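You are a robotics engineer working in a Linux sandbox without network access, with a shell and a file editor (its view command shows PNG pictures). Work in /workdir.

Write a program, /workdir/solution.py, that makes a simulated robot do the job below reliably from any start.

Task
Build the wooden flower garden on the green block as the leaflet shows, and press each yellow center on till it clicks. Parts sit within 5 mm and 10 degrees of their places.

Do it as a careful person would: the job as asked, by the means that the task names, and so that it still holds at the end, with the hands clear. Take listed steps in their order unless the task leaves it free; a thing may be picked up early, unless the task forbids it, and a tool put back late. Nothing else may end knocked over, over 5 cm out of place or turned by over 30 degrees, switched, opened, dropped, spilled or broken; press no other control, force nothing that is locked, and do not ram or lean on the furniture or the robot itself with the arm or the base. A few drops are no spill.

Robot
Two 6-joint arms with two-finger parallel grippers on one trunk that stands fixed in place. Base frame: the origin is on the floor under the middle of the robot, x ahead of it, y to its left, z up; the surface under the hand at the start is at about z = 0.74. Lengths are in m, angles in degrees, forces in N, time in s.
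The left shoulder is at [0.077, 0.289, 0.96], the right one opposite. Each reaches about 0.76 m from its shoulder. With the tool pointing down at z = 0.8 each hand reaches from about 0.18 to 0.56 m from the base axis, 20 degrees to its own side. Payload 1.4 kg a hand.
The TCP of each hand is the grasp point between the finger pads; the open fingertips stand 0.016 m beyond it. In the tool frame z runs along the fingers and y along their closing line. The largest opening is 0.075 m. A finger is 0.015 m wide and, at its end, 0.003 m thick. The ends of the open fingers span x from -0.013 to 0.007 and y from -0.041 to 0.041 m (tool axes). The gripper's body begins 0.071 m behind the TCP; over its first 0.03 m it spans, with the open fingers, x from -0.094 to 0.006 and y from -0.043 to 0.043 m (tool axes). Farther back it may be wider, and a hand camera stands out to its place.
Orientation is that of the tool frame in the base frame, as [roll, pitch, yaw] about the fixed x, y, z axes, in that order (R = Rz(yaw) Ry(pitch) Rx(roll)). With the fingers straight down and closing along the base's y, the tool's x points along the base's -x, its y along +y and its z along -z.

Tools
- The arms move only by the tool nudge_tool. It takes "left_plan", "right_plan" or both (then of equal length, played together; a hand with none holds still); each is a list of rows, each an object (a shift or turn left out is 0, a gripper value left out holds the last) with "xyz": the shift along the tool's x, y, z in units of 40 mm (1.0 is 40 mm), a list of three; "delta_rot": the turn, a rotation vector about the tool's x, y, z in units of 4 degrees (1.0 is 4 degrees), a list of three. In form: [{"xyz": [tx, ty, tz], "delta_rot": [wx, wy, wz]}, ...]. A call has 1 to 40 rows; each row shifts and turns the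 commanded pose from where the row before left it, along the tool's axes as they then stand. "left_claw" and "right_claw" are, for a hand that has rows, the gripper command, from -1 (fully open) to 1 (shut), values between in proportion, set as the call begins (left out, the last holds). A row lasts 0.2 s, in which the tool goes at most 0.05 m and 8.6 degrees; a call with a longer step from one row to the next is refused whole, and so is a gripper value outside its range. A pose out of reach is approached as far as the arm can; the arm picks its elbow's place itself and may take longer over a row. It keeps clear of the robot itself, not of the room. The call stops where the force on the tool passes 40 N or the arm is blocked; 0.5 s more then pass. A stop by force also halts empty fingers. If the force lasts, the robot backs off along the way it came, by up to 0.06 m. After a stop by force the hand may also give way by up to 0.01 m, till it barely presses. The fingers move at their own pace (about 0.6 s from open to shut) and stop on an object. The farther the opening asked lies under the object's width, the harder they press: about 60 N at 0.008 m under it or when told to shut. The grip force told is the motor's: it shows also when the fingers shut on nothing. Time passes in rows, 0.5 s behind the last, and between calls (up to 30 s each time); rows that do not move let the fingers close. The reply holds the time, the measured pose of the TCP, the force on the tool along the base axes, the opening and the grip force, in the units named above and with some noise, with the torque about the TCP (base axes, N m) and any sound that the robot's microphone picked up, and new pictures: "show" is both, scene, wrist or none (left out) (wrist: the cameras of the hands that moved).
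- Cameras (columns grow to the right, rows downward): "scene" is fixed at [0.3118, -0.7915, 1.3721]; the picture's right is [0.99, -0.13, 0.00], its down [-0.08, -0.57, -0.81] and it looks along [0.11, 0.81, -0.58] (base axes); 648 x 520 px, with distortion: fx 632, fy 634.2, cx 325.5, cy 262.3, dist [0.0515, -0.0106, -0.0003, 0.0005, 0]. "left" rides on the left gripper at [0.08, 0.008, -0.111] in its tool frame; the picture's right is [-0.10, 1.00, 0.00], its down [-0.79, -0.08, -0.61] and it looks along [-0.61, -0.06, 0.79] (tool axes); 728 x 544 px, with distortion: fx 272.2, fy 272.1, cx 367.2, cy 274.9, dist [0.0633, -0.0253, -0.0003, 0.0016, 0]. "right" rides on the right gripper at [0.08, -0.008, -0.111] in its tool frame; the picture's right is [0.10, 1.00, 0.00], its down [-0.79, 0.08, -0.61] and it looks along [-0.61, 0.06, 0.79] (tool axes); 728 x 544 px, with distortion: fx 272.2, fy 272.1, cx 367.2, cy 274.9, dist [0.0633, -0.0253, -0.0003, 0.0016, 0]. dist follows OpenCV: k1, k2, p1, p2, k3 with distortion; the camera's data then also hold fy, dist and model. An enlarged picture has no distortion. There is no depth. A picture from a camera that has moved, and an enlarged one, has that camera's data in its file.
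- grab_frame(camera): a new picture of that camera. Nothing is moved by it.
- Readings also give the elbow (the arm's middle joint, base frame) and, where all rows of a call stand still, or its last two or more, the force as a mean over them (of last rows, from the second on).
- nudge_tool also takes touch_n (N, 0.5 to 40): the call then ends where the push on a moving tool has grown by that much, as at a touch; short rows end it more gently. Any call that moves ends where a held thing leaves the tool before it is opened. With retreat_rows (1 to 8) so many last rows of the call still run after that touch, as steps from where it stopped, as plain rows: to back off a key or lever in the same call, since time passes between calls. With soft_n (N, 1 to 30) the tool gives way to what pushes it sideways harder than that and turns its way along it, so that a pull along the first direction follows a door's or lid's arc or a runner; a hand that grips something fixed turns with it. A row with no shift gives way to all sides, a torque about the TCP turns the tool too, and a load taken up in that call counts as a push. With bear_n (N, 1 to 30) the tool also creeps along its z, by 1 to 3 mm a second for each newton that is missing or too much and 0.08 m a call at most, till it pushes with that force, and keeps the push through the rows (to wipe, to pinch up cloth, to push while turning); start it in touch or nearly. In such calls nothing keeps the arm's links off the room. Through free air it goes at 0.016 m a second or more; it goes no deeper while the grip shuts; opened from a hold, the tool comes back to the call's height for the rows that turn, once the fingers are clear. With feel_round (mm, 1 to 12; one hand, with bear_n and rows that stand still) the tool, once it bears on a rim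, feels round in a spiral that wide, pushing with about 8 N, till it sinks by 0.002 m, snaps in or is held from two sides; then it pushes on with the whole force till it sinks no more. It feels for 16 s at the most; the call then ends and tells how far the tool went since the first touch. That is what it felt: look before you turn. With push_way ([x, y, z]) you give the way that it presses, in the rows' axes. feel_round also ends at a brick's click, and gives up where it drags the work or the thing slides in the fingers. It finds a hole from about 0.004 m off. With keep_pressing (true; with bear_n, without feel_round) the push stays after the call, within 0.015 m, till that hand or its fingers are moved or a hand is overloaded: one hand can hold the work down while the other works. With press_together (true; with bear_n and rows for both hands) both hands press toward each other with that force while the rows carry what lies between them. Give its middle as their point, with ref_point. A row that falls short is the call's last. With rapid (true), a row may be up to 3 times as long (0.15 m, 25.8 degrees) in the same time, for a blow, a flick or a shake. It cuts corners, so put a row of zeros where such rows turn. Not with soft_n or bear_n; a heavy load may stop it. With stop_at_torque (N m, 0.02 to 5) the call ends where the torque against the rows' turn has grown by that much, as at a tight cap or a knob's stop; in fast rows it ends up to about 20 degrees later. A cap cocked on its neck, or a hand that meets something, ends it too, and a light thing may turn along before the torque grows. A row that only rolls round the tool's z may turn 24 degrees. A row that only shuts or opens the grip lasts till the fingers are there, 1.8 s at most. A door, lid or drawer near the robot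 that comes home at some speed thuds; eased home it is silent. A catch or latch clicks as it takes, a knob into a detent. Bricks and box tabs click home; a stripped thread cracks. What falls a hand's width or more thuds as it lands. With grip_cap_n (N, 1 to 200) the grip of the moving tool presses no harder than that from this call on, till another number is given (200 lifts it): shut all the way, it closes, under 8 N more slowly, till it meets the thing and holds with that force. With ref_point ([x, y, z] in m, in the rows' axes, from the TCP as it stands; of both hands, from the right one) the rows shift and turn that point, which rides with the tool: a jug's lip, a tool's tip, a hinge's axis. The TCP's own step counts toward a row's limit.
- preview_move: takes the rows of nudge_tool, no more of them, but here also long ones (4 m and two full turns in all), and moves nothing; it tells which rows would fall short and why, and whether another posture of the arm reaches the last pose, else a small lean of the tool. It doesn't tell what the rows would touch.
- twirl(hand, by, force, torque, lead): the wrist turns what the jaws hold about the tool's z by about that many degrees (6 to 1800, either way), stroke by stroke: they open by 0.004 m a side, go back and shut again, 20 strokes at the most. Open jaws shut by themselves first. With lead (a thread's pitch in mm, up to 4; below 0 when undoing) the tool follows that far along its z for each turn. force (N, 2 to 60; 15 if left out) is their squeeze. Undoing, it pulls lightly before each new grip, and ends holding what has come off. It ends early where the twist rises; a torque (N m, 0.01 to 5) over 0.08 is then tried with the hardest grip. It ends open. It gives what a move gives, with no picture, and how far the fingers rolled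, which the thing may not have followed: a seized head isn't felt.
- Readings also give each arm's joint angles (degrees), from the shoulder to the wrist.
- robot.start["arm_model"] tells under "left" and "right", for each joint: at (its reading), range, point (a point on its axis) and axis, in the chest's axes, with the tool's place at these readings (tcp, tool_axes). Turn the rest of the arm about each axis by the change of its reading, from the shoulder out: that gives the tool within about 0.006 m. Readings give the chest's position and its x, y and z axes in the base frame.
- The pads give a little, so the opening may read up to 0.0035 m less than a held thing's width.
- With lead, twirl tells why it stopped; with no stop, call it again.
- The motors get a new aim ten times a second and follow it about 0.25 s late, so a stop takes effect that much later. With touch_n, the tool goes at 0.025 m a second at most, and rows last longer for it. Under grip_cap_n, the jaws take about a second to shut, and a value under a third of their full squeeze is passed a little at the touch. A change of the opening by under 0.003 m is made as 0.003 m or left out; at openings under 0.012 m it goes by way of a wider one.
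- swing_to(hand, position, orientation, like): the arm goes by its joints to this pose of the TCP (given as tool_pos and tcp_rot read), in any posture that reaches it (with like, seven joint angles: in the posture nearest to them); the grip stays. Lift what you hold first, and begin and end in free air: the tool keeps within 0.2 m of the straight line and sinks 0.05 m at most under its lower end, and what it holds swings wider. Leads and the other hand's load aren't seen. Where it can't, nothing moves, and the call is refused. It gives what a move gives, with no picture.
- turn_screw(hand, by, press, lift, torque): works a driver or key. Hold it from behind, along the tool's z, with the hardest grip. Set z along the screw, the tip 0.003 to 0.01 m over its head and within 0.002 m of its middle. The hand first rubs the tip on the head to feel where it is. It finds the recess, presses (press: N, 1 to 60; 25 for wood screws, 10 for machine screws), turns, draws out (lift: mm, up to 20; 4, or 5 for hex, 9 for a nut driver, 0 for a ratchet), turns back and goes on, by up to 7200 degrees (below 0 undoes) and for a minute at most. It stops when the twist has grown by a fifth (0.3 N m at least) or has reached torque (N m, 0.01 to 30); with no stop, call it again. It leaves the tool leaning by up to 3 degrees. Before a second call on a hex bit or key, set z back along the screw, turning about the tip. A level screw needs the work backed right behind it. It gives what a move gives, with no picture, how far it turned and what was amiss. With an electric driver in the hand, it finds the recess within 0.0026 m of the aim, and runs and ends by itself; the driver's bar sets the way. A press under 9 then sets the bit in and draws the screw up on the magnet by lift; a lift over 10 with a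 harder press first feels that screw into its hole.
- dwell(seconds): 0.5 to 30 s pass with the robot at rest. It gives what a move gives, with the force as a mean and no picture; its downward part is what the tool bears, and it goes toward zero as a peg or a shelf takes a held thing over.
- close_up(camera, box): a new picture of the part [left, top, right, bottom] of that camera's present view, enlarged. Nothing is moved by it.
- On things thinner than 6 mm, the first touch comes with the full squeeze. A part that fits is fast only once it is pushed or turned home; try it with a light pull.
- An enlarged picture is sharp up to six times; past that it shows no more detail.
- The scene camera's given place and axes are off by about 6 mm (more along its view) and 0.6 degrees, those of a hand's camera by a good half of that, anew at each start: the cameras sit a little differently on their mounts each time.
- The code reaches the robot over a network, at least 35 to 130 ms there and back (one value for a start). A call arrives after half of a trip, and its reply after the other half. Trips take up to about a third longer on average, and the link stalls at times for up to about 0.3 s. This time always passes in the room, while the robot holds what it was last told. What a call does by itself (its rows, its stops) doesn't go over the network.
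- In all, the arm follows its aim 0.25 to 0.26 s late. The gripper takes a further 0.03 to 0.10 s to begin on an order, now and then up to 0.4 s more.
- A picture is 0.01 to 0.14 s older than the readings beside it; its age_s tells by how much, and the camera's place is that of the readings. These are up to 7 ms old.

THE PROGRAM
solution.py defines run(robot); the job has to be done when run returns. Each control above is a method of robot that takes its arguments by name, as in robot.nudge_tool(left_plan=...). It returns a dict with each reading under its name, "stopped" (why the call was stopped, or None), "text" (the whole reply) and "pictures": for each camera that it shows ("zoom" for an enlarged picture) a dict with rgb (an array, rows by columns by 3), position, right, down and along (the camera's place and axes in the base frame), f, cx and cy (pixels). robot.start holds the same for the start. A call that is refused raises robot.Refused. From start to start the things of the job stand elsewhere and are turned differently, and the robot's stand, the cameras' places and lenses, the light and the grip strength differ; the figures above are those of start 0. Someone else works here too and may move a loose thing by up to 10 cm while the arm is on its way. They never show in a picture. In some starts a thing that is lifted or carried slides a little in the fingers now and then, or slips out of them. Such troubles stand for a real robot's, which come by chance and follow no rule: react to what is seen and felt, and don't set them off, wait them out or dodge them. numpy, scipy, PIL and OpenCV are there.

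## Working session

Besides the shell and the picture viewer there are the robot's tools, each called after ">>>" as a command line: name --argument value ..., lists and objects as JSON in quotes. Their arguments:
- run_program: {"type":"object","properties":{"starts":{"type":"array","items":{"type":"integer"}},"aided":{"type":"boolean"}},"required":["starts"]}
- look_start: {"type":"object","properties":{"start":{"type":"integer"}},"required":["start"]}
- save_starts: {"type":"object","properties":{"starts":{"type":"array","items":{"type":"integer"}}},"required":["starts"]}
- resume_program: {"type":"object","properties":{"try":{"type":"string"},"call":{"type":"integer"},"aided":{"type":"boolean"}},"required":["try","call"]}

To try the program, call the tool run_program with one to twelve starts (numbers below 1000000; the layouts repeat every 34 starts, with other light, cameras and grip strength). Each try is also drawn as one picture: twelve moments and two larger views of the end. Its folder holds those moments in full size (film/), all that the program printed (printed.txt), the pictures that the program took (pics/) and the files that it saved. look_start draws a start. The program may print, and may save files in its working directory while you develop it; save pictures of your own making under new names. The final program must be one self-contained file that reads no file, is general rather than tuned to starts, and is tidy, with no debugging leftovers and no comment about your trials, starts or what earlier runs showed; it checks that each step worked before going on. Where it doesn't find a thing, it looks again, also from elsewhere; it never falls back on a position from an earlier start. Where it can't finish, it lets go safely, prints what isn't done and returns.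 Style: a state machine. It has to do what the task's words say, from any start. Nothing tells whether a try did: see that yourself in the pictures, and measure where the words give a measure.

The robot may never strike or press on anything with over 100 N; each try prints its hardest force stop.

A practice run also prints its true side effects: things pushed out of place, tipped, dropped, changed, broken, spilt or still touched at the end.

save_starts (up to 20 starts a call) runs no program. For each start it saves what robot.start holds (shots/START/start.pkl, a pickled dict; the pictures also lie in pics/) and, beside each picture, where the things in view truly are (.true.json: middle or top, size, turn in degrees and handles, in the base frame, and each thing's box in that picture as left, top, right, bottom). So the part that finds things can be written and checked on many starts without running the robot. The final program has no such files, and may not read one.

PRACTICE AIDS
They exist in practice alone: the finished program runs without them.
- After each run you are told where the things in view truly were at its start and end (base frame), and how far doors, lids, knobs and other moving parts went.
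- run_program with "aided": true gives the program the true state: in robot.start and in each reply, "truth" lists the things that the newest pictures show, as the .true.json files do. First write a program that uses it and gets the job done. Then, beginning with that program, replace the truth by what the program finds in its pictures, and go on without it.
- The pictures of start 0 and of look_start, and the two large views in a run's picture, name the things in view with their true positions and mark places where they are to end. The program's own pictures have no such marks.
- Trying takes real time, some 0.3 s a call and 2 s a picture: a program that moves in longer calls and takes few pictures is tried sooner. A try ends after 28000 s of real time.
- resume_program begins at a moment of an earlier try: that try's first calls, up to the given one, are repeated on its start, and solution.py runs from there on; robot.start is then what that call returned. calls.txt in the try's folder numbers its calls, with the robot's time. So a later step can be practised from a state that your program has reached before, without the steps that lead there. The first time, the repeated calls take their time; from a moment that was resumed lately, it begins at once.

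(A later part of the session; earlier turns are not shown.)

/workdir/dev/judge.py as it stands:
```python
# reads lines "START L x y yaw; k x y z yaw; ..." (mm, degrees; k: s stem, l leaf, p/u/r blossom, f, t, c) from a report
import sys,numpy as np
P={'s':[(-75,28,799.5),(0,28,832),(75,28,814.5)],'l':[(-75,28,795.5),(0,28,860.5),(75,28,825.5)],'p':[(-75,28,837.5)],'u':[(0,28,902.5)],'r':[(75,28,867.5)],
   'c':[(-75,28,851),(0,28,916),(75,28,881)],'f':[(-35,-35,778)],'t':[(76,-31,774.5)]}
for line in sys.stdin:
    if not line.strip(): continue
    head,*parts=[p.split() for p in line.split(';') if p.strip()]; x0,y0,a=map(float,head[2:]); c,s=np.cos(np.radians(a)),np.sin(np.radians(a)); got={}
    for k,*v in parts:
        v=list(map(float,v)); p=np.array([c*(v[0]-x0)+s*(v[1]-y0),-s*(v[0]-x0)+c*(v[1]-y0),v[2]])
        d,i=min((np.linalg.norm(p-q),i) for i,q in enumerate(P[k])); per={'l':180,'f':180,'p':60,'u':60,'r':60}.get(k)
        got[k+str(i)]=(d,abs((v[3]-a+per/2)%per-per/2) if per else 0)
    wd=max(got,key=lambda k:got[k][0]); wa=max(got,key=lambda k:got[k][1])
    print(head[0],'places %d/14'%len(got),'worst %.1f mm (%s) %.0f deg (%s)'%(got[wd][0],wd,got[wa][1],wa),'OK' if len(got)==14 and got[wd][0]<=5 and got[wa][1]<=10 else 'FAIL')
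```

```bash
cd /workdir && cat src/a_geometry.py src/b_shapes.py src/d_belief.py; sed -n '1,/^class Fit/p' src/c_vision.py
```

```text
"""Builds the wooden flower garden on the green block, as its leaflet shows.

A state machine takes the parts in the leaflet's order.  Every part is found,
gripped, lined up and checked by fitting its known outline to the pictures of
the hand cameras.  The green block doubles as the target that calibrates the
arms.  Lengths are in m and angles in radians; 4 x 4 matrices are poses.
"""
import collections
import functools
import itertools
import operator

import cv2
import numpy as np
from scipy.ndimage import gaussian_filter1d
from scipy.spatial import ConvexHull, cKDTree
from scipy.spatial.transform import Rotation

MM = 0.001
DEG = np.pi / 180
TABLE = 0.74
UP = np.array([0.0, 0.0, 1.0])
COST = operator.itemgetter(0)
inv = np.linalg.inv
norm = np.linalg.norm


# --------------------------------------------------------------------------
# Poses and the arms' kinematics
# --------------------------------------------------------------------------

def rot_x(a):
    c, s = np.cos(a), np.sin(a)
    return np.array([[1, 0, 0], [0, c, -s], [0, s, c]])


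def rot_y(a):
    c, s = np.cos(a), np.sin(a)
    return np.array([[c, 0, s], [0, 1, 0], [-s, 0, c]])


def rot_z(a):
    c, s = np.cos(a), np.sin(a)
    return np.array([[c, -s, 0], [s, c, 0], [0, 0, 1]])


def pose(place=(0, 0, 0), turn=None):
    T = np.eye(4)
    T[:3, 3] = place
    if turn is not None:
        T[:3, :3] = turn
    return T


def twist_pose(x):
    """The pose of a shift x[:3] and a rotation vector x[3:]."""
    return pose(x[:3], cv2.Rodrigues(np.array(x[3:6], float))[0])


def pose_twist(T):
    return np.r_[T[:3, 3], Rotation.from_matrix(T[:3, :3]).as_rotvec()]


def apply(T, points):
    return np.asarray(points, float) @ T[:3, :3].T + T[:3, 3]


def shifted(T, shift):
    return pose(T[:3, 3] + shift, T[:3, :3])


def yaw_of(T):
    return np.arctan2(T[1, 0], T[0, 0])


def tilt_of(T):
    return np.arccos(np.clip(T[2, 2], -1, 1))


def wrap(a, period=2 * np.pi):
    return (a + period / 2) % period - period / 2


def unit(v):
    return v / (norm(v, axis=-1, keepdims=True) + 1e-12)


def spread(shift, turn):
    """Covariance of a pose from its sigmas in mm and degrees, along its own axes."""
    return np.diag(np.r_[np.ones(3) * shift * MM, np.ones(3) * turn * DEG] ** 2)


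def at_mm(x=0, y=0, z=0, yaw=0):
    return pose(np.array([x, y, z]) * MM, rot_z(yaw))


def carry(T):
    """The matrix that takes a frame's twist over to a second frame, at T within it."""
    R, p = T[:3, :3], T[:3, 3]
    A = np.zeros((6, 6))
    A[:3, :3] = A[3:, 3:] = R.T
    A[:3, 3:] = R.T @ np.cross(np.eye(3), p).T
    return A


def between(A, B, share):
    """The pose that share of the straight way from A to B."""
    return A @ twist_pose(pose_twist(inv(A) @ B) * share)


def tool_turn(heading, lean):
    """Fingers down with the camera facing the heading, then leaned that way."""
    return rot_z(heading) @ rot_y(-lean) @ np.diag([-1.0, 1.0, -1.0])


HEEL, UPPER_ARM, FOREARM, ELBOW_BEND = 0.02, 0.264, 0.25224, 13.76 * DEG
WRIST, HAND, HAND_OFFSET = 0.0739, 0.1664, 0.044
JOINT_LOW = np.array([-75, -30, 26, -88, 15, -118]) * DEG
JOINT_HIGH = np.array([85, 112, 156, 88, 165, 118]) * DEG


def leeway(q):
    """How far the joint that is nearest to an end of its useful range is from it."""
    return -1.0 if q is None else min((q - JOINT_LOW).min(), (JOINT_HIGH - q).min())


def shoulder(side):
    """Side is 1 for the right arm and -1 for the left."""
    return np.array([0.06, -0.3 * side, 0.96])


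def arm_chain(q, side):
    """Places of shoulder, elbow, wrist and hand root, and the tool's pose."""
    swing = rot_z(side * q[0])
    angles = np.cumsum(q[1:4]) - [0, ELBOW_BEND, 0]
    lengths = np.array([UPPER_ARM, FOREARM, WRIST])
    out = np.cumsum(np.r_[HEEL, lengths * np.sin(angles)])
    high = np.cumsum(np.r_[0, lengths * np.cos(angles)])
    joints = shoulder(side) + np.outer(out, swing[:, 0]) + np.outer(high, UP)
    R = swing @ rot_y(angles[2]) @ rot_x(side * (q[4] - np.pi / 2)) @ rot_z(side * q[5])
    return joints, pose(joints[3] + R @ [HAND_OFFSET, 0, HAND], R)


def forward(q, side):
    return arm_chain(q, side)[1]


def inverse(T, side):
    """Joint angles for a tool pose with the elbow up, or None out of reach."""
    R = T[:3, :3]
    root = T[:3, 3] - R @ [HAND_OFFSET, 0, HAND] - shoulder(side)
    swing = np.arctan2(root[1], root[0])
    M = rot_z(-swing) @ R
    pitch = np.arctan2(M[0, 2], M[2, 2]) % (2 * np.pi)
    out = np.hypot(root[0], root[1]) - HEEL - WRIST * np.sin(pitch)
    high = root[2] - WRIST * np.cos(pitch)
    k = (out ** 2 + high ** 2 - UPPER_ARM ** 2 - FOREARM ** 2) / (2 * UPPER_ARM * FOREARM)
    if abs(k) > 1:
        return None
    bend = np.arccos(k)
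    lift = np.arctan2(out, high) - np.arctan2(FOREARM * np.sin(bend), UPPER_ARM + FOREARM * np.cos(bend))
    return np.array([side * swing, lift, bend + ELBOW_BEND, pitch - lift - bend - ELBOW_BEND,
                     np.pi / 2 - side * np.arcsin(M[1, 2]), side * np.arctan2(M[1, 0], M[1, 1])])


# --------------------------------------------------------------------------
# Shapes of the parts and of the hand, as unions of convex lumps (given in mm)
# --------------------------------------------------------------------------

class Shape:
    """Lumps with a colour each.

    A shape with rims has a flat upper face with holes in it.  Ridges are points on edges that run along y.
    """

    def __init__(self, colours, lumps, rims=(), ridges=()):
        self.ridges = np.reshape(ridges, (-1, 3)) * MM
        pieces = [np.asarray(piece, float) * MM for piece in (*lumps, *rims)]
        self.points = np.vstack(pieces)
        numbers = np.split(np.arange(len(self.points)), np.cumsum([len(piece) for piece in pieces])[:-1])
        self.lumps, self.rims = numbers[:len(lumps)], numbers[len(lumps):]
        self.tops = [lump[self.points[lump, 2] == self.points[lump, 2].max()] for lump in self.lumps if rims]
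        self.colours = [colours] * len(lumps) if isinstance(colours, str) else colours
        self.hulls = [ConvexHull(piece) for piece in pieces[:len(lumps)]]
        faces = [np.unique(hull.equations.round(6), axis=0) for hull in self.hulls]
        self.faces, self.firsts = np.vstack(faces), np.cumsum([0] + [len(f) for f in faces[:-1]])
        self.corners = self.points[::1 + len(self.points) // 150]
        self.middle = (self.points.min(0) + self.points.max(0)) / 2
        self.radius = norm(self.points - self.middle, axis=1).max()

    def cloud(self):
        """Points spread over the surface."""
        triangles = np.vstack([hull.points[hull.simplices] for hull in self.hulls])
        shares = np.array([(i, j, 40 - i - j) for i in range(41) for j in range(41 - i)]) / 40
        points = np.vstack([self.points, (shares @ triangles).reshape(-1, 3)])
        cell = 9 * MM if self.radius > 0.1 else 5 * MM
        return points[np.unique(np.floor(points / cell), axis=0, return_index=True)[1]]

    @functools.lru_cache(maxsize=None)
    def core(self, colour):
        """Points a little way inside the lumps of a colour, towards their tops."""
        lumps = [self.points[lump] for lump, own in zip(self.lumps, self.colours) if own == colour]
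        dice = np.random.default_rng(0)
        return np.vstack([dice.dirichlet(np.full(len(lump), 2.5 / len(lump)), 120 // len(lumps)) @ lump * 0.85
                          + lump.mean(0) * 0.15 for lump in lumps])

    def gap(self, points):
        """About how far the nearest of the points is from the shape; negative inside."""
        points = points[norm(points - self.middle, axis=1) < self.radius + 0.04]
        if not len(points):
            return 0.04
        return np.maximum.reduceat(self.faces[:, :3] @ points.T + self.faces[:, 3:], self.firsts).min()

    def hides(self, eye, points, margin, colour=None):
        """Which points an eye cannot see for this shape, grown by a margin.

        Points of the shape's own colour cannot be made out in front of it either.
        """
        rays = (points - eye) * (4 if colour == self.colours[-1] else 1)
        hidden = norm(np.cross(unit(rays), self.middle - eye), axis=1) < self.radius + margin
        if hidden.any():
            rate = self.faces[:, :3] @ rays[hidden].T + 1e-12
            reach = (margin - self.faces[:, 3] - self.faces[:, :3] @ eye)[:, None] / rate
            enter = np.maximum.reduceat(np.where(rate < 0, reach, 0), self.firsts)
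            leave = np.minimum.reduceat(np.where(rate > 0, reach, 1), self.firsts)
            hidden[hidden] = ((enter > 0) & (enter < np.minimum(leave, 1))).any(0)
        return hidden


def turned(profile, at=(0, 0), sides=32):
    """A solid of revolution from (radius, height) pairs."""
    a = np.arange(sides) * 2 * np.pi / sides
    return np.vstack([np.c_[at[0] + r * np.cos(a), at[1] + r * np.sin(a), np.full(sides, z)] for r, z in profile])


def dome(radius, base, rise):
    return [(radius * np.cos(a), base + rise * np.sin(a)) for a in np.linspace(0, 85 * DEG, 7)]


def prism(corners, low, high):
    return np.array([(x, y, z) for z in (low, high) for x, y in corners], float)


def box(xs, ys, zs):
    return np.array(list(itertools.product(xs, ys, zs)), float)


def stem_shape(height):
    return Shape('green', [turned([(2.5, height - 18), (2.5, height - 1.1), (1.4, height)], sides=20),
                           turned([(3.2, 0), (4, 0.8), (4, height - 18.8), (3.2, height - 18)], sides=20),
                           turned([(7, height - 64), (7, height - 60)], sides=24)])


def blossom_shape(colour):
    petals = [turned([(9.63, 0), (9.63, 9)], (18 * np.cos(a), 18 * np.sin(a)), 24) for a in np.arange(6) * 60 * DEG]
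    return Shape(colour, petals + [turned([(18.5, 0), (18.5, 9)], sides=12)], [turned([(2.85, 9)], sides=16)])


def leaf_shape():
    def lump(edge, sides):
        return [(side * (x - bevel * x / 30), flank * (y - bevel * np.sign(y)), z) for x, y in edge for side in sides
                for flank in (1, -1) for z, bevel in ((0, 0.5), (0.5, 0), (8.55, 0), (9.05, 0.5))]

    edge = [(29.95, 0), (27.3, 4.28), (23.14, 7.93), (17.13, 9.94), (10.98, 8.9), (6, 7.41), (0, 7.9)]
    return Shape('green', [lump(edge[:6], [1]), lump(edge[:6], [-1]), lump(edge[5:], [1, -1])],
                 [turned([(4.56, 9)], sides=16)])


def fence_shape():
    picket = ((-6, 24), (6, 24), (6, 52), (0, 60), (-6, 52))
    pickets = [[(18 * k + x, y, z) for y in (-3, 3) for x, z in picket] for k in range(-3, 4)]
    tops = [(18 * k + x, z) for k in range(-3, 4) for x, z in picket[2:]] + [(-60, 0), (60, 0)] * 3
    return Shape('white', pickets + [box((-60, 60), (-3, 3), (0, 24)), box((-59, 59), (-2, 2), (39, 46))],
                 ridges=[(x, y, z) for x, z in tops for y in np.linspace(-2, 2, 6)])


# Cuts across a finger: z, x from and to, and its inner and outer face.
FINGER_CUTS = ((16, -4.7, 5.8, 0.2, 2.9), (14.7, -5.9, 6.8, 0.3, 3.1), (-12.5, -32.9, 7.5, 1.5, 6.2),
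               (-28, -45.3, 7.4, 2.2, 12.8), (-53.8, -90.4, 7.4, 3.4, 24.9), (-62, -90.4, 7.4, 3.8, 24.9))


@functools.lru_cache(maxsize=None)
def finger_shape(opening, whole):
    """The fingers at an opening in mm, alone or with the whole hand and its camera."""
    def lump(cuts, side):
        return [(x, side * (opening / 2 + y), z) for z, *sizes in cuts for x in sizes[:2] for y in sizes[2:]]

    pieces = (FINGER_CUTS[:3], FINGER_CUTS[2:4], FINGER_CUTS[3:])
    lumps = [lump(cuts, side) for side in (1, -1) for cuts in pieces]
    if opening < 12:  # all is black in the slit between them
        lumps.append([(x, y * opening / 2, z) for z, *sizes in FINGER_CUTS[1:4] for x in sizes[:2] for y in (-1, 1)])
    if whole:
        wide = opening / 2 + 25
        lumps += [box((-94, 8), (-wide, wide), (-72, -56)), box((-94, 6), (-41, 41), (-101, -71)),
                  box((-100, -12), (-32, 32), (-260, -101)), box((-12, 85), (-16, 16), (-132, -114)),
                  [(x, y, z) for x, z in ((70, -119), (90, -103), (83, -136), (103, -120)) for y in (-25, 25)]]
    return Shape('dark', lumps)


STEM_HOLES = {'short': (-75, 28), 'long': (0, 28), 'middling': (75, 28)}
STEM_HEIGHTS = {'short': 103, 'long': 168, 'middling': 133}
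TOADSTOOL_HOLE, FENCE_SLOT = (76, -31), (-35, -35)
HOLDER_PLACES = {'fence': (0, -22), 'long stem': (-75, 22), 'short stem': (-25, 22), 'middling stem': (25, 22)}

LAWN = Shape('lawn', [box((-115, 115), (-55, 55), (-26, 0))],
             [turned([(4.25, 0)], hole, 16) for hole in STEM_HOLES.values()]
             + [turned([(5.2, 0)], TOADSTOOL_HOLE, 16), box((-60.6, 60.6), (-3.36, 3.36), (0,)) + [*FENCE_SLOT, 0]])
# The lawn's holes are as dark as the stems.
HOLES = Shape('green', [turned([(4.25, -0.2), (4.25, 0)], hole, 16) for hole in STEM_HOLES.values()])
HOLDER = Shape('wood', [box((-100, 100), (-40, 40), (-24, 0))], [turned([(5.4, 0)], (75, 22), 16)])
CENTER = Shape('yellow', [turned([(9.2, 0), (9.5, 0.3)] + dome(9.5, 8.5, 8.7), sides=24)])
STALK = Shape('white', [turned([(4.2, 0), (5, 0.8), (5, 34)], sides=20)])
TOADSTOOL = Shape(['white', 'red'], [STALK.points / MM, turned([(15, 33.8)] + dome(16.15, 36.1, 17.5))])
SIGHTLINE = Shape('dark', [np.vstack([box((76, 84), (-10, 10), (-111,)), box((16, 36), (-12, 12), (-30,))])])
ARM_BASES = Shape('dark', [box((0, 135), (y - 70, y + 70), (860, 995)) for y in (-300, 300)])
TRUNK_PLATE = Shape('dark', [box((0, 176), (-240, 240), (824, 860))])  # as a screen, with room for error
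TRUNK = np.vstack([box(range(78, 151, 12), range(-240, 241, 12), (860,)),
                   box((150,), range(-240, 241, 12), (824, 836, 848))]) * MM


def body_gap(shape, told):
    """How much nearer to its own body the robot would let a hand come, from a pose that its readings tell."""
    corners = apply(told, shape.corners)
    beyond = corners[shape.corners[:, 0] < 0.02, ::2] - TRUNK.max(0)[::2]  # it does not mind the camera
    return min(norm(np.maximum(beyond, 0), axis=1).min() - 0.014, ARM_BASES.gap(corners))

# --------------------------------------------------------------------------
# What the program believes: one Kalman filter over arms, cameras and things
# --------------------------------------------------------------------------

class Belief:
    def __init__(self):
        self.frames, self.cov = [], np.zeros((0, 0))

    def admit(self, frame, size):
        self.frames.append(frame)
        self.cov = np.pad(self.cov, (0, size))
        return slice(len(self.cov) - size, len(self.cov))

    def relation(self, camera, body):
        """The body's pose in the camera's frame, its covariance, and the gain of a sight of it."""
        T = inv(camera.world()) @ body.world()
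        levers = body.levers() - carry(T) @ camera.levers()
        cov = levers @ self.cov @ levers.T + spread(0.1, 0.08)
        return T, cov, self.cov @ levers.T @ inv(cov)

    def learn(self, camera, body, fit, for_good=True):
        """Take in a fit; if not for good, it moves the estimates but makes them no surer."""
        T, cov, gain = self.relation(camera, body)
        step = gain @ pose_twist(inv(T) @ fit.T)
        for frame in self.frames:
            frame.correct(step[frame.slot])
        if for_good:
            self.cov -= gain @ (cov - fit.cov) @ gain.T
            self.cov = (self.cov + self.cov.T) / 2


class Frame:
    """An uncertain pose within a parent frame, or within the base frame."""

    def __init__(self, belief, size=6):
        self.belief, self.slot = belief, belief.admit(self, size)
        self.parent, self.local = None, np.eye(4)

    def put(self, parent, local, cov):
        """Forget what was known and start again from this pose."""
        self.parent, self.local = parent, local
        self.belief.cov[self.slot, :] = self.belief.cov[:, self.slot] = 0
        self.doubt(cov)

    def doubt(self, cov):
        self.belief.cov[self.slot, self.slot] += cov

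    def world(self):
        return self.parent.world() @ self.local if self.parent else self.local

    def levers(self):
        """How this frame's twist depends on all that the filter estimates."""
        levers = carry(self.local) @ self.parent.levers() if self.parent else np.zeros((6, len(self.belief.cov)))
        levers[:, self.slot] += np.eye(6)
        return levers

    def correct(self, step):
        self.local = self.local @ twist_pose(step)

# --------------------------------------------------------------------------
# Pictures, and fitting outlines to them
# --------------------------------------------------------------------------

# Hue (degrees) from, to; saturation from, to; and how gradually the saturation counts.
COLOURS = {
    'purple': (-115, -45, 0.26, 1.1, 0.1),
    'pink': (-46, -3, 0.22, 0.64, 0.1),
    'red': (-13, 12, 0.58, 1.1, 0.14),
    'wood': (19, 41, 0.39, 0.72, 0.3),
    'yellow': (33, 64, 0.46, 1.1, 0.15),
    'lawn': (55, 94, 0.30, 1.1, 0.1),
    'green': (91, 160, 0.22, 1.1, 0.1),
}


SOFT = 0.3 * MM  # how far from a rounded edge the light may put it


def ramp(x, at, width):
    return np.clip(0.5 + (x - at) / width, 0, 1)


def likeness(rgb, colour, lenient=False):
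    """From 0 to 1, how well each pixel (floats of 0 to 255) has the named colour, if lenient also in tinted light."""
    hue, sat, value = cv2.split(cv2.cvtColor(np.float32(rgb) / 255, cv2.COLOR_RGB2HSV))
    if colour == 'white':
        return (1 - ramp(sat, 0.35, 0.25)) * ramp(value, 0.2, 0.08)
    if colour in ('dark', 'hole'):
        return 1 - ramp(value, value.min(axis=1, keepdims=True) * 0.5 + value.max(axis=1, keepdims=True) * 0.5, 0.05)
    first, last, pale, vivid, soft = COLOURS[colour]
    if lenient:
        first, last, pale, vivid = first - 13, last + 13, pale * 0.5, vivid + 0.15
    if colour == 'green':  # deep shade turns it olive
        first = first - 34 * (1 - ramp(value, 0.27, 0.16))
    off = np.abs(wrap(hue - (first + last) / 2, 360))
    return ((1 - ramp(off, (last - first) / 2, 6)) * ramp(sat, pale, soft) * (1 - ramp(sat, vivid, 0.1))
            * ramp(value * sat, 0.022, 0.016))


class Picture:
    def __init__(self, data):
        self.rgb = np.float32(data['rgb'])
        self.height, self.width = self.rgb.shape[:2]
        self.f = data['f']
        self.K = np.array([[self.f, 0, data['cx'] - 0.5], [0, data.get('fy', self.f), data['cy'] - 0.5], [0, 0, 1.0]])
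        self.dist = np.array(data.get('dist', np.zeros(5)), float)
        u, _, v = np.linalg.svd(np.array([data['right'], data['down'], data['along']], float).T)
        self.told = pose(data['position'], u @ v)
        self.masks = {}

    def project(self, points):
        """Pixels of points that are given in the camera's frame."""
        depth = np.maximum(points[..., 2], 1e-3)
        x, y = points[..., 0] / depth, points[..., 1] / depth
        r = np.minimum(x * x + y * y, 3.2)
        k1, k2, p1, p2, k3 = self.dist
        gain = 1 + r * (k1 + r * (k2 + r * k3))
        return np.stack([self.K[0, 0] * (x * gain + 2 * p1 * x * y + p2 * (r + 2 * x * x)) + self.K[0, 2],
                         self.K[1, 1] * (y * gain + p1 * (r + 2 * y * y) + 2 * p2 * x * y) + self.K[1, 2]], -1)

    def rays(self, pixels):
        flat = cv2.undistortPointsIter(np.asarray(pixels, float).reshape(-1, 1, 2), self.K, self.dist,
                                       None, None, (3, 25, 1e-6))[:, 0]
        return unit(np.c_[flat, np.ones(len(flat))])

    def shows(self, pixels, border=3):
        return ((pixels > border).all(-1) & (pixels[..., 0] < self.width - 1 - border)
                & (pixels[..., 1] < self.height - 1 - border))

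    def mask(self, colour):
        if colour not in self.masks:
            self.masks[colour] = likeness(cv2.GaussianBlur(self.rgb, (0, 0), 0.7), colour) > 0.5
        return self.masks[colour]

    def edges(self, pixels, normals, reach, colour, crease):
        """Offsets along the normals at which the colour ends, or just changes at a crease; else nan."""
        step, depth = 0.5, int(min(7 + self.f / 150, 18))
        end = np.ceil(reach.max() + depth * step + 1)
        ticks = np.arange(-end, end + 0.1, step)
        grid = np.float32(pixels[:, None] + normals[:, None] * ticks[None, :, None])
        along = np.float32(normals[:, None, ::-1] * [1, -1])
        cuts = sum(cv2.remap(self.rgb, grid + along * k, None, cv2.INTER_LINEAR, borderMode=cv2.BORDER_REPLICATE)
                   for k in (-1, 0, 1)) / 3
        light, change = cuts.sum(2) + 10, colour == 'ridge'
        brightening = np.roll(light, -5, 1) / np.roll(light, 5, 1)
        for lenient in (False, True)[:(colour != 'ridge') + (colour in COLOURS)]:
            like = likeness(cuts, colour, lenient)
            inside = np.max([np.roll(like, k, 1) for k in range(3, depth + 1)], 0)
            outside = np.mean([np.roll(like, -k, 1) for k in range(4, 8)], 0)
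            if colour == 'green':  # the lawn behind a green part is much the lighter
                outside *= 1 - ramp(brightening, 1.35, 0.3)
            if colour == 'lawn' and lenient:  # it tints its own shadow
                outside *= ramp(brightening, 0.5, 0.2)
            step_down = inside - outside * np.where(crease, 0.2, 0.5 if colour == 'white' else 1)[:, None]
            change = np.maximum(change, step_down * (0.6 if lenient else 1))
        slope = norm(gaussian_filter1d(cuts, 1.6, axis=1, order=1), axis=2)
        peak = (slope >= np.roll(slope, 1, 1)) & (slope > np.roll(slope, -1, 1))
        valid = peak & (change > 0.3) & (slope > 1.0) & (np.abs(ticks) <= reach[:, None]) & self.shows(grid, 2)
        score = valid * change * slope * np.exp(-(ticks / reach[:, None]) ** 2)
        rows, best = np.arange(len(pixels)), np.clip(score.argmax(1), 1, len(ticks) - 2)
        before, at, after = (slope[rows, best + k] for k in (-1, 0, 1))
        offset = ticks[best] + step * 0.5 * (before - after) / (before - 2 * at + after - 1e-6)
        strongest = (slope * (np.abs(ticks - ticks[best, None]) < depth * step * 0.7)).max(1)
        return np.where((score[rows, best] > 0) & (at > 0.6 * strongest), offset, np.nan)


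def cone(points):
    """Outline of a convex lump from the origin: corner numbers and outward plane normals."""
    rays = unit(points)
    axis = unit(rays.mean(0))
    across = unit(np.cross(axis, [0.3, 0.9, 0.1]))
    flat = np.c_[rays @ across, rays @ np.cross(axis, across)] / np.maximum(rays @ axis, 0.02)[:, None]
    order = cv2.convexHull(np.float32(flat * 1000), returnPoints=False).ravel()
    normals = unit(np.cross(rays[order], rays[np.roll(order, -1)]))
    return order, normals * -np.sign((normals @ axis).sum())


def covered(points, hulls, margin):
    """Which points (camera frame) lie in line with one of the cones, or within an angle of it."""
    rays, hidden = unit(points), np.zeros(len(points), bool)
    for normals in hulls:
        hidden |= (rays @ normals.T).max(1) < margin
    return hidden


class Outline:
    """Points on the outline of a shape at pose T in a picture's camera frame, where no screen hides it."""

    def __init__(self, picture, shape, T, screens=()):
        corners = apply(T, shape.points)
        rays = unit(corners)
        groups = [(shape.lumps, shape.colours, False)]
        if T[:3, 2] @ unit(corners.mean(0)) < -0.2:
            groups += [(shape.tops, shape.colours, True), (shape.rims, ['hole'] * len(shape.rims), False)]
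        loops, bodies = [], []
        for pieces, colours, crease in groups:
            hulls = [cone(corners[piece]) for piece in pieces]
            bodies = bodies or [normals for _, normals in hulls]
            for k, (order, normals) in enumerate(hulls):
                others = [other for j, (_, other) in enumerate(hulls) if j != k]
                loops.append((pieces[k][order], normals, colours[k], others, crease))
        found = []
        for first, normals, colour, others, crease in loops:
            ends = corners[first], corners[np.roll(first, -1)]
            run = np.r_[0, np.cumsum(norm(rays[first] - rays[np.roll(first, -1)], axis=1))]
            count = int(np.clip(run[-1] * picture.f / (12 if len(shape.ridges) else 4), 14, 500))
            at = (np.arange(count) + 0.5) * run[-1] / count
            edge = np.searchsorted(run, at) - 1
            way = (ends[1] - ends[0])[edge]
            points = ends[0][edge] + way * ((at - run[edge]) / np.diff(run)[edge])[:, None]
            beside = unit(points) + normals[edge] * 2 / picture.f
            keep = ~covered(beside, others, 0) & (points[:, 2] > 0.015)
            if crease:
                keep &= covered(points, bodies, -1.0 / picture.f)
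            found.append((points[keep], way[keep], normals[edge][keep], np.full(keep.sum(), colour, object),
                          np.full(keep.sum(), crease)))
        if len(shape.ridges):
            points = apply(T, shape.ridges[~shape.hides(inv(T)[:3, 3], shape.ridges, -0.2 * MM)])
            way = np.tile(T[:3, 1], (len(points), 1))
            found.append((points, way, unit(np.cross(points, way)), np.full(len(points), 'ridge', object),
                          np.ones(len(points), bool)))
        points, way, normals, colours, creases = (np.concatenate(column) for column in zip(*found))
        pixels = picture.project(points)
        keep = picture.shows(pixels)
        for screen, place in screens:
            back = inv(place)
            keep[keep] = ~screen.hides(back[:3, 3], apply(back, points[keep]), 0.7 * MM + 0.3 / picture.f,
                                       None if shape.colours[-1] == 'dark' else shape.colours[-1])
        points, way, normals = points[keep], way[keep], normals[keep]
        self.pixels, self.colours, self.creases = pixels[keep], colours[keep], creases[keep]
        self.faint = self.creases | (self.colours != shape.colours[-1])
        across = unit(picture.project(points + 1e-4 * unit(way)) - self.pixels)[:, ::-1] * [1, -1]
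        outward = picture.project(points + 1e-4 * normals) - self.pixels
        self.normals = across * np.sign((outward * across).sum(1))[:, None]
        self.picture, self.points, self.T = picture, apply(inv(T), points), T

    def slopes(self):
        """How fast each point moves along its normal with each part of the shape's twist."""
        moved = [self.picture.project(apply(self.T @ twist_pose(step), self.points)) for step in np.eye(6) * 1e-5]
        return ((np.array(moved) - self.pixels) * self.normals).sum(2).T / 1e-5

    def measure(self, reach):
        offsets = np.full(len(self.points), np.nan)
        for colour in set(self.colours):
            own = self.colours == colour
            offsets[own] = self.picture.edges(self.pixels[own], self.normals[own], reach[own], colour,
                                              self.creases[own])
        return offsets


class Fit:
```

>>> run_program --starts '[223,224,225,226,227,228]' --aided false

```text
start 223: the program ran to its end; ended at 853 s after 512 calls; force stops 0; side effects: none; picture: runs/040_start223/film.png
truly, at the start (base frame, m): lawn block middle [0.306, -0.164, 0.753], turned -108.0 degrees; short stem middle [0.385, -0.389, 0.797], turned 180.0 degrees; leaf pair middle [0.332, 0.013, 0.744], turned 27.0 degrees; pink blossom middle [0.446, 0.049, 0.744], turned -134.0 degrees; long stem middle [0.435, -0.389, 0.83], turned 180.0 degrees; leaf pair middle [0.369, 0.116, 0.744], turned 84.0 degrees; purple blossom middle [0.535, 0.164, 0.744], turned 41.0 degrees; middling stem middle [0.335, -0.389, 0.812], turned 180.0 degrees; leaf pair middle [0.475, -0.209, 0.744], turned -31.0 degrees; red blossom middle [0.486, -0.101, 0.744], turned 138.0 degrees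; picket fence middle [0.361, -0.345, 0.776], turned 180.0 degrees; wooden toadstool middle [0.31, -0.455, 0.766], turned -122.0 degrees; flower center middle [0.419, 0.18, 0.748], turned -64.0 degrees; flower center middle [0.263, 0.12, 0.748], turned -49.0 degrees; flower center middle [0.551, -0.148, 0.748], turned -90.0 degrees; worn pad middle [0.25, 0.295, 0.744], turned 180.0 degrees
truly, at the end (base frame, m): lawn block middle [0.306, -0.164, 0.753], turned -108.0 degrees; short stem middle [0.356, -0.102, 0.799], turned -140.0 degrees; leaf pair middle [0.31, -0.244, 0.825], turned -108.0 degrees; pink blossom middle [0.356, -0.101, 0.837], turned -108.0 degrees; long stem middle [0.333, -0.173, 0.832], turned -138.0 degrees; leaf pair middle [0.333, -0.173, 0.86], turned 72.0 degrees; purple blossom middle [0.333, -0.173, 0.902], turned 72.0 degrees; middling stem middle [0.31, -0.244, 0.814], turned -168.0 degrees; leaf pair middle [0.356, -0.101, 0.795], turned -108.0 degrees; red blossom middle [0.309, -0.244, 0.867], turned 132.0 degrees; picket fence middle [0.284, -0.12, 0.778], turned -108.0 degrees; wooden toadstool middle [0.253, -0.227, 0.774], turned -22.0 degrees; flower center middle [0.356, -0.102, 0.851], turned -80.0 degrees; flower center middle [0.31, -0.244, 0.881], turned -107.0 degrees; flower center middle [0.333, -0.173, 0.916], turned -48.0 degrees; new pad middle [0.27, 0.39, 0.744], turned 180.0 degrees

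start 224: the program ran to its end; ended at 976 s after 639 calls; force stops 0; side effects: none; picture: runs/040_start224/film.png
truly, at the start (base frame, m): lawn block middle [0.42, -0.24, 0.753], turned -90.0 degrees; short stem middle [0.499, -0.53, 0.797], turned -174.0 degrees; leaf pair middle [0.597, -0.075, 0.744], turned 98.0 degrees; pink blossom middle [0.418, -0.025, 0.744], turned -34.0 degrees; long stem middle [0.549, -0.525, 0.83], turned -174.0 degrees; leaf pair middle [0.316, -0.055, 0.744], turned -56.0 degrees; purple blossom middle [0.323, 0.053, 0.744], turned -61.0 degrees; middling stem middle [0.45, -0.536, 0.812], turned -174.0 degrees; leaf pair middle [0.42, -0.409, 0.744], turned 127.0 degrees; red blossom middle [0.559, -0.18, 0.744], turned -147.0 degrees; picket fence middle [0.47, -0.489, 0.776], turned -174.0 degrees; wooden toadstool middle [0.556, -0.335, 0.766], turned 71.0 degrees; flower center middle [0.533, 0.045, 0.748], turned 136.0 degrees; flower center middle [0.312, -0.21, 0.748], turned 66.0 degrees; flower center middle [0.643, -0.243, 0.748], turned -154.0 degrees; worn pad middle [0.35, 0.195, 0.744], turned 180.0 degrees
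truly, at the end (base frame, m): lawn block middle [0.42, -0.24, 0.753], turned -90.0 degrees; short stem middle [0.448, -0.165, 0.799], turned -138.0 degrees; leaf pair middle [0.448, -0.24, 0.86], turned 90.0 degrees; pink blossom middle [0.447, -0.166, 0.837], turned -30.0 degrees; long stem middle [0.448, -0.241, 0.832], turned -47.0 degrees; leaf pair middle [0.448, -0.165, 0.795], turned -90.0 degrees; purple blossom middle [0.448, -0.24, 0.902], turned -89.0 degrees; middling stem middle [0.448, -0.315, 0.814], turned -151.0 degrees; leaf pair middle [0.448, -0.315, 0.825], turned 90.0 degrees; red blossom middle [0.449, -0.315, 0.867], turned 90.0 degrees; picket fence middle [0.385, -0.205, 0.778], turned -90.0 degrees; wooden toadstool middle [0.389, -0.316, 0.774], turned 57.0 degrees; flower center middle [0.448, -0.315, 0.881], turned 164.0 degrees; flower center middle [0.448, -0.166, 0.851], turned 30.0 degrees; flower center middle [0.448, -0.241, 0.916], turned -75.0 degrees; new pad middle [0.37, 0.29, 0.744], turned 180.0 degrees

start 225: the program ran to its end; ended at 844 s after 488 calls; force stops 0; side effects: none; picture: runs/040_start225/film.png
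truly, at the start (base frame, m): lawn block middle [0.287, -0.169, 0.753], turned 84.0 degrees; short stem middle [0.304, -0.422, 0.797], turned 154.0 degrees; leaf pair middle [0.265, 0.053, 0.744], turned -80.0 degrees; pink blossom middle [0.499, 0.004, 0.744], turned -93.0 degrees; long stem middle [0.349, -0.443, 0.83], turned 154.0 degrees; leaf pair middle [0.511, -0.179, 0.744], turned -96.0 degrees; purple blossom middle [0.416, -0.136, 0.744], turned -84.0 degrees; middling stem middle [0.259, -0.4, 0.812], turned 154.0 degrees; leaf pair middle [0.352, 0.017, 0.744], turned -164.0 degrees; red blossom middle [0.542, -0.081, 0.744], turned 120.0 degrees; picket fence middle [0.301, -0.371, 0.776], turned 154.0 degrees; wooden toadstool middle [0.515, -0.265, 0.766], turned -118.0 degrees; flower center middle [0.355, 0.169, 0.748], turned 88.0 degrees; flower center middle [0.416, 0.084, 0.748], turned 77.0 degrees; flower center middle [0.244, 0.169, 0.748], turned -35.0 degrees; worn pad middle [0.25, 0.245, 0.744], turned -180.0 degrees
truly, at the end (base frame, m): lawn block middle [0.287, -0.169, 0.753], turned 84.0 degrees; short stem middle [0.252, -0.241, 0.799], turned 158.0 degrees; leaf pair middle [0.26, -0.166, 0.86], turned -98.0 degrees; pink blossom middle [0.251, -0.241, 0.837], turned 144.0 degrees; long stem middle [0.259, -0.167, 0.832], turned -128.0 degrees; leaf pair middle [0.268, -0.092, 0.825], turned -97.0 degrees; purple blossom middle [0.259, -0.166, 0.902], turned -97.0 degrees; middling stem middle [0.267, -0.092, 0.814], turned -128.0 degrees; leaf pair middle [0.251, -0.24, 0.795], turned 84.0 degrees; red blossom middle [0.267, -0.092, 0.867], turned 143.0 degrees; picket fence middle [0.318, -0.207, 0.778], turned -96.0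 degrees; wooden toadstool middle [0.326, -0.097, 0.774], turned -151.0 degrees; flower center middle [0.267, -0.092, 0.881], turned 67.0 degrees; flower center middle [0.259, -0.166, 0.916], turned -46.0 degrees; flower center middle [0.251, -0.241, 0.851], turned -39.0 degrees; stem block middle [0.291, -0.391, 0.752], turned 154.0 degrees

start 226: the program ran to its end; ended at 913 s after 541 calls; force stops 0; side effects: none; picture: runs/040_start226/film.png
truly, at the start (base frame, m): lawn block middle [0.238, -0.236, 0.753], turned 91.0 degrees; short stem middle [0.313, -0.447, 0.797], turned -176.0 degrees; leaf pair middle [0.249, -0.062, 0.744], turned -60.0 degrees; pink blossom middle [0.47, 0.168, 0.744], turned -37.0 degrees; long stem middle [0.363, -0.444, 0.83], turned -176.0 degrees; leaf pair middle [0.415, -0.163, 0.744], turned 98.0 degrees; purple blossom middle [0.476, 0.042, 0.744], turned -96.0 degrees; middling stem middle [0.263, -0.451, 0.812], turned -176.0 degrees; leaf pair middle [0.519, -0.289, 0.744], turned -92.0 degrees; red blossom middle [0.436, -0.343, 0.744], turned -73.0 degrees; picket fence middle [0.285, -0.405, 0.776], turned -176.0 degrees; wooden toadstool middle [0.384, -0.249, 0.766], turned -52.0 degrees; flower center middle [0.276, 0.11, 0.748], turned -99.0 degrees; flower center middle [0.335, -0.036, 0.748], turned 96.0 degrees; flower center middle [0.512, -0.132, 0.748], turned -44.0 degrees; worn pad middle [0.25, 0.245, 0.744], turned 180.0 degrees
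truly, at the end (base frame, m): lawn block middle [0.238, -0.236, 0.753], turned 91.0 degrees; short stem middle [0.212, -0.311, 0.799], turned -134.0 degrees; leaf pair middle [0.213, -0.312, 0.795], turned -88.0 degrees; pink blossom middle [0.213, -0.312, 0.837], turned -149.0 degrees; long stem middle [0.21, -0.236, 0.832], turned 17.0 degrees; leaf pair middle [0.208, -0.161, 0.825], turned 91.0 degrees; purple blossom middle [0.21, -0.236, 0.902], turned 151.0 degrees; middling stem middle [0.208, -0.161, 0.814], turned -91.0 degrees; leaf pair middle [0.21, -0.237, 0.86], turned 91.0 degrees; red blossom middle [0.209, -0.161, 0.867], turned -149.0 degrees; picket fence middle [0.274, -0.269, 0.778], turned -89.0 degrees; wooden toadstool middle [0.267, -0.159, 0.774], turned -25.0 degrees; flower center middle [0.208, -0.161, 0.881], turned -73.0 degrees; flower center middle [0.212, -0.311, 0.851], turned 17.0 degrees; flower center middle [0.21, -0.236, 0.916], turned -75.0 degrees; stem block middle [0.286, -0.427, 0.752], turned -175.0 degrees

start 227: the program ran to its end; ended at 1047 s after 636 calls; force stops 0; side effects: none; picture: runs/040_start227/film.png
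truly, at the start (base frame, m): lawn block middle [0.442, -0.235, 0.753], turned -93.0 degrees; short stem middle [0.434, -0.444, 0.797], turned -179.0 degrees; leaf pair middle [0.389, -0.008, 0.744], turned -121.0 degrees; pink blossom middle [0.637, 0.136, 0.744], turned 178.0 degrees; long stem middle [0.484, -0.443, 0.83], turned -179.0 degrees; leaf pair middle [0.335, 0.091, 0.744], turned -107.0 degrees; purple blossom middle [0.5, 0.154, 0.744], turned 40.0 degrees; middling stem middle [0.384, -0.445, 0.812], turned -179.0 degrees; leaf pair middle [0.615, -0.389, 0.744], turned 25.0 degrees; red blossom middle [0.623, -0.26, 0.744], turned 141.0 degrees; picket fence middle [0.408, -0.4, 0.776], turned -179.0 degrees; wooden toadstool middle [0.579, -0.485, 0.766], turned -96.0 degrees; flower center middle [0.53, 0.036, 0.748], turned 35.0 degrees; flower center middle [0.506, -0.044, 0.748], turned -6.0 degrees; flower center middle [0.322, -0.265, 0.748], turned -113.0 degrees; new pad middle [0.37, 0.34, 0.744], turned 180.0 degrees
truly, at the end (base frame, m): lawn block middle [0.442, -0.235, 0.753], turned -93.0 degrees; short stem middle [0.475, -0.162, 0.799], turned -149.0 degrees; leaf pair middle [0.475, -0.162, 0.795], turned -95.0 degrees; pink blossom middle [0.475, -0.162, 0.837], turned 147.0 degrees; long stem middle [0.471, -0.236, 0.832], turned -151.0 degrees; leaf pair middle [0.467, -0.311, 0.825], turned -94.0 degrees; purple blossom middle [0.471, -0.236, 0.902], turned -32.0 degrees; middling stem middle [0.467, -0.312, 0.814], turned -170.0 degrees; leaf pair middle [0.471, -0.236, 0.86], turned 88.0 degrees; red blossom middle [0.466, -0.312, 0.867], turned 146.0 degrees; picket fence middle [0.409, -0.198, 0.778], turned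 -93.0 degrees; wooden toadstool middle [0.407, -0.31, 0.774], turned -50.0 degrees; flower center middle [0.47, -0.236, 0.916], turned 72.0 degrees; flower center middle [0.475, -0.162, 0.851], turned -3.0 degrees; flower center middle [0.467, -0.312, 0.881], turned -139.0 degrees; stem block middle [0.409, -0.422, 0.752], turned -179.0 degrees

start 228: the program ran to its end; ended at 898 s after 530 calls; force stops 0; side effects: none; picture: runs/040_start228/film.png
truly, at the start (base frame, m): lawn block middle [0.255, -0.161, 0.753], turned -79.0 degrees; short stem middle [0.415, -0.396, 0.797], turned -160.0 degrees; leaf pair middle [0.229, 0.005, 0.744], turned 154.0 degrees; pink blossom middle [0.482, 0.127, 0.744], turned 111.0 degrees; long stem middle [0.462, -0.379, 0.83], turned -160.0 degrees; leaf pair middle [0.355, 0.028, 0.744], turned -89.0 degrees; purple blossom middle [0.481, -0.053, 0.744], turned -128.0 degrees; middling stem middle [0.368, -0.414, 0.812], turned -160.0 degrees; leaf pair middle [0.461, -0.21, 0.744], turned 134.0 degrees; red blossom middle [0.386, -0.063, 0.744], turned 138.0 degrees; picket fence middle [0.376, -0.364, 0.776], turned -160.0 degrees; wooden toadstool middle [0.233, -0.427, 0.766], turned 83.0 degrees; flower center middle [0.386, -0.236, 0.748], turned 38.0 degrees; flower center middle [0.186, 0.083, 0.748], turned 84.0 degrees; flower center middle [0.207, 0.18, 0.748], turned -31.0 degrees; stem block middle [0.384, -0.384, 0.752], turned -160.0 degrees
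truly, at the end (base frame, m): lawn block middle [0.255, -0.161, 0.753], turned -79.0 degrees; short stem middle [0.269, -0.083, 0.799], turned -94.0 degrees; leaf pair middle [0.296, -0.23, 0.825], turned 101.0 degrees; pink blossom middle [0.268, -0.083, 0.837], turned 40.0 degrees; long stem middle [0.282, -0.156, 0.832], turned -121.0 degrees; leaf pair middle [0.268, -0.083, 0.795], turned -79.0 degrees; purple blossom middle [0.282, -0.157, 0.902], turned 161.0 degrees; middling stem middle [0.296, -0.23, 0.814], turned -124.0 degrees; leaf pair middle [0.282, -0.156, 0.86], turned 100.0 degrees; red blossom middle [0.295, -0.23, 0.867], turned 101.0 degrees; picket fence middle [0.214, -0.133, 0.778], turned -79.0 degrees; wooden toadstool middle [0.238, -0.242, 0.774], turned 149.0 degrees; flower center middle [0.269, -0.083, 0.851], turned 11.0 degrees; flower center middle [0.282, -0.157, 0.916], turned -133.0 degrees; flower center middle [0.296, -0.23, 0.881], turned -32.0 degrees; new pad middle [0.22, 0.39, 0.744], turned -180.0 degrees
```

```bash
cd /workdir && md5sum solution.py && python3 dev/judge.py <<'EOF'
223 L 306 -164 -108; s 356 -102 799; l 310 -244 825 -108; p 356 -101 837 -108; s 333 -173 832; l 333 -173 860 72; u 333 -173 902 72; s 310 -244 814; l 356 -101 795 -108; r 309 -244 867 132; f 284 -120 778 -108; t 253 -227 774; c 356 -102 851; c 310 -244 881; c 333 -173 916
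224 L 420 -240 -90; s 448 -165 799; l 448 -240 860 90; p 447 -166 837 -30; s 448 -241 832; l 448 -165 795 -90; u 448 -240 902 -89; s 448 -315 814; l 448 -315 825 90; r 449 -315 867 90; f 385 -205 778 -90; t 389 -316 774; c 448 -315 881; c 448 -166 851; c 448 -241 916
225 L 287 -169 84; s 252 -241 799; l 260 -166 860 -98; p 251 -241 837 144; s 259 -167 832; l 268 -92 825 -97; u 259 -166 902 -97; s 267 -92 814; l 251 -240 795 84; r 267 -92 867 143; f 318 -207 778 -96; t 326 -97 774; c 267 -92 881; c 259 -166 916; c 251 -241 851
226 L 238 -236 91; s 212 -311 799; l 213 -312 795 -88; p 213 -312 837 -149; s 210 -236 832; l 208 -161 825 91; u 210 -236 902 151; s 208 -161 814; l 210 -237 860 91; r 209 -161 867 -149; f 274 -269 778 -89; t 267 -159 774; c 208 -161 881; c 212 -311 851; c 210 -236 916
227 L 442 -235 -93; s 475 -162 799; l 475 -162 795 -95; p 475 -162 837 147; s 471 -236 832; l 467 -311 825 -94; u 471 -236 902 -32; s 467 -312 814; l 471 -236 860 88; r 466 -312 867 146; f 409 -198 778 -93; t 407 -310 774; c 470 -236 916; c 475 -162 851; c 467 -312 881
228 L 255 -161 -79; s 269 -83 799; l 296 -230 825 101; p 268 -83 837 40; s 282 -156 832; l 268 -83 795 -79; u 282 -157 902 161; s 296 -230 814; l 282 -156 860 100; r 295 -230 867 101; f 214 -133 778 -79; t 238 -242 774; c 269 -83 851; c 282 -157 916; c 296 -230 881
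EOF
ls runs/040_start223; for r in runs/040*; do echo "== $r"; cat $r/printed.txt | head -5; grep -c . $r/calls.txt; grep -v -E '^[0-9]+ [0-9.]+ s (nudge_tool|close_up|grab_frame)$' $r/calls.txt | head -8; done
```

```text
b5d90f512c7cfa9f436f7e58505f7573  solution.py
223 places 14/14 worst 0.9 mm (s0) 0 deg (s0) OK
224 places 14/14 worst 1.5 mm (p0) 1 deg (u0) OK
225 places 14/14 worst 1.2 mm (l2) 2 deg (l1) OK
226 places 14/14 worst 1.8 mm (l0) 1 deg (l0) OK
227 places 14/14 worst 1.3 mm (s0) 2 deg (l0) OK
228 places 14/14 worst 2.0 mm (r0) 1 deg (p0) OK
calls.txt
film
film.png
pics
printed.txt
solution.py
== runs/040_start223
512
332 531.9 s swing_to
== runs/040_start224
639
== runs/040_start225
488
== runs/040_start226
541
== runs/040_start227
636
== runs/040_start228
530
203 336.2 s swing_to
```

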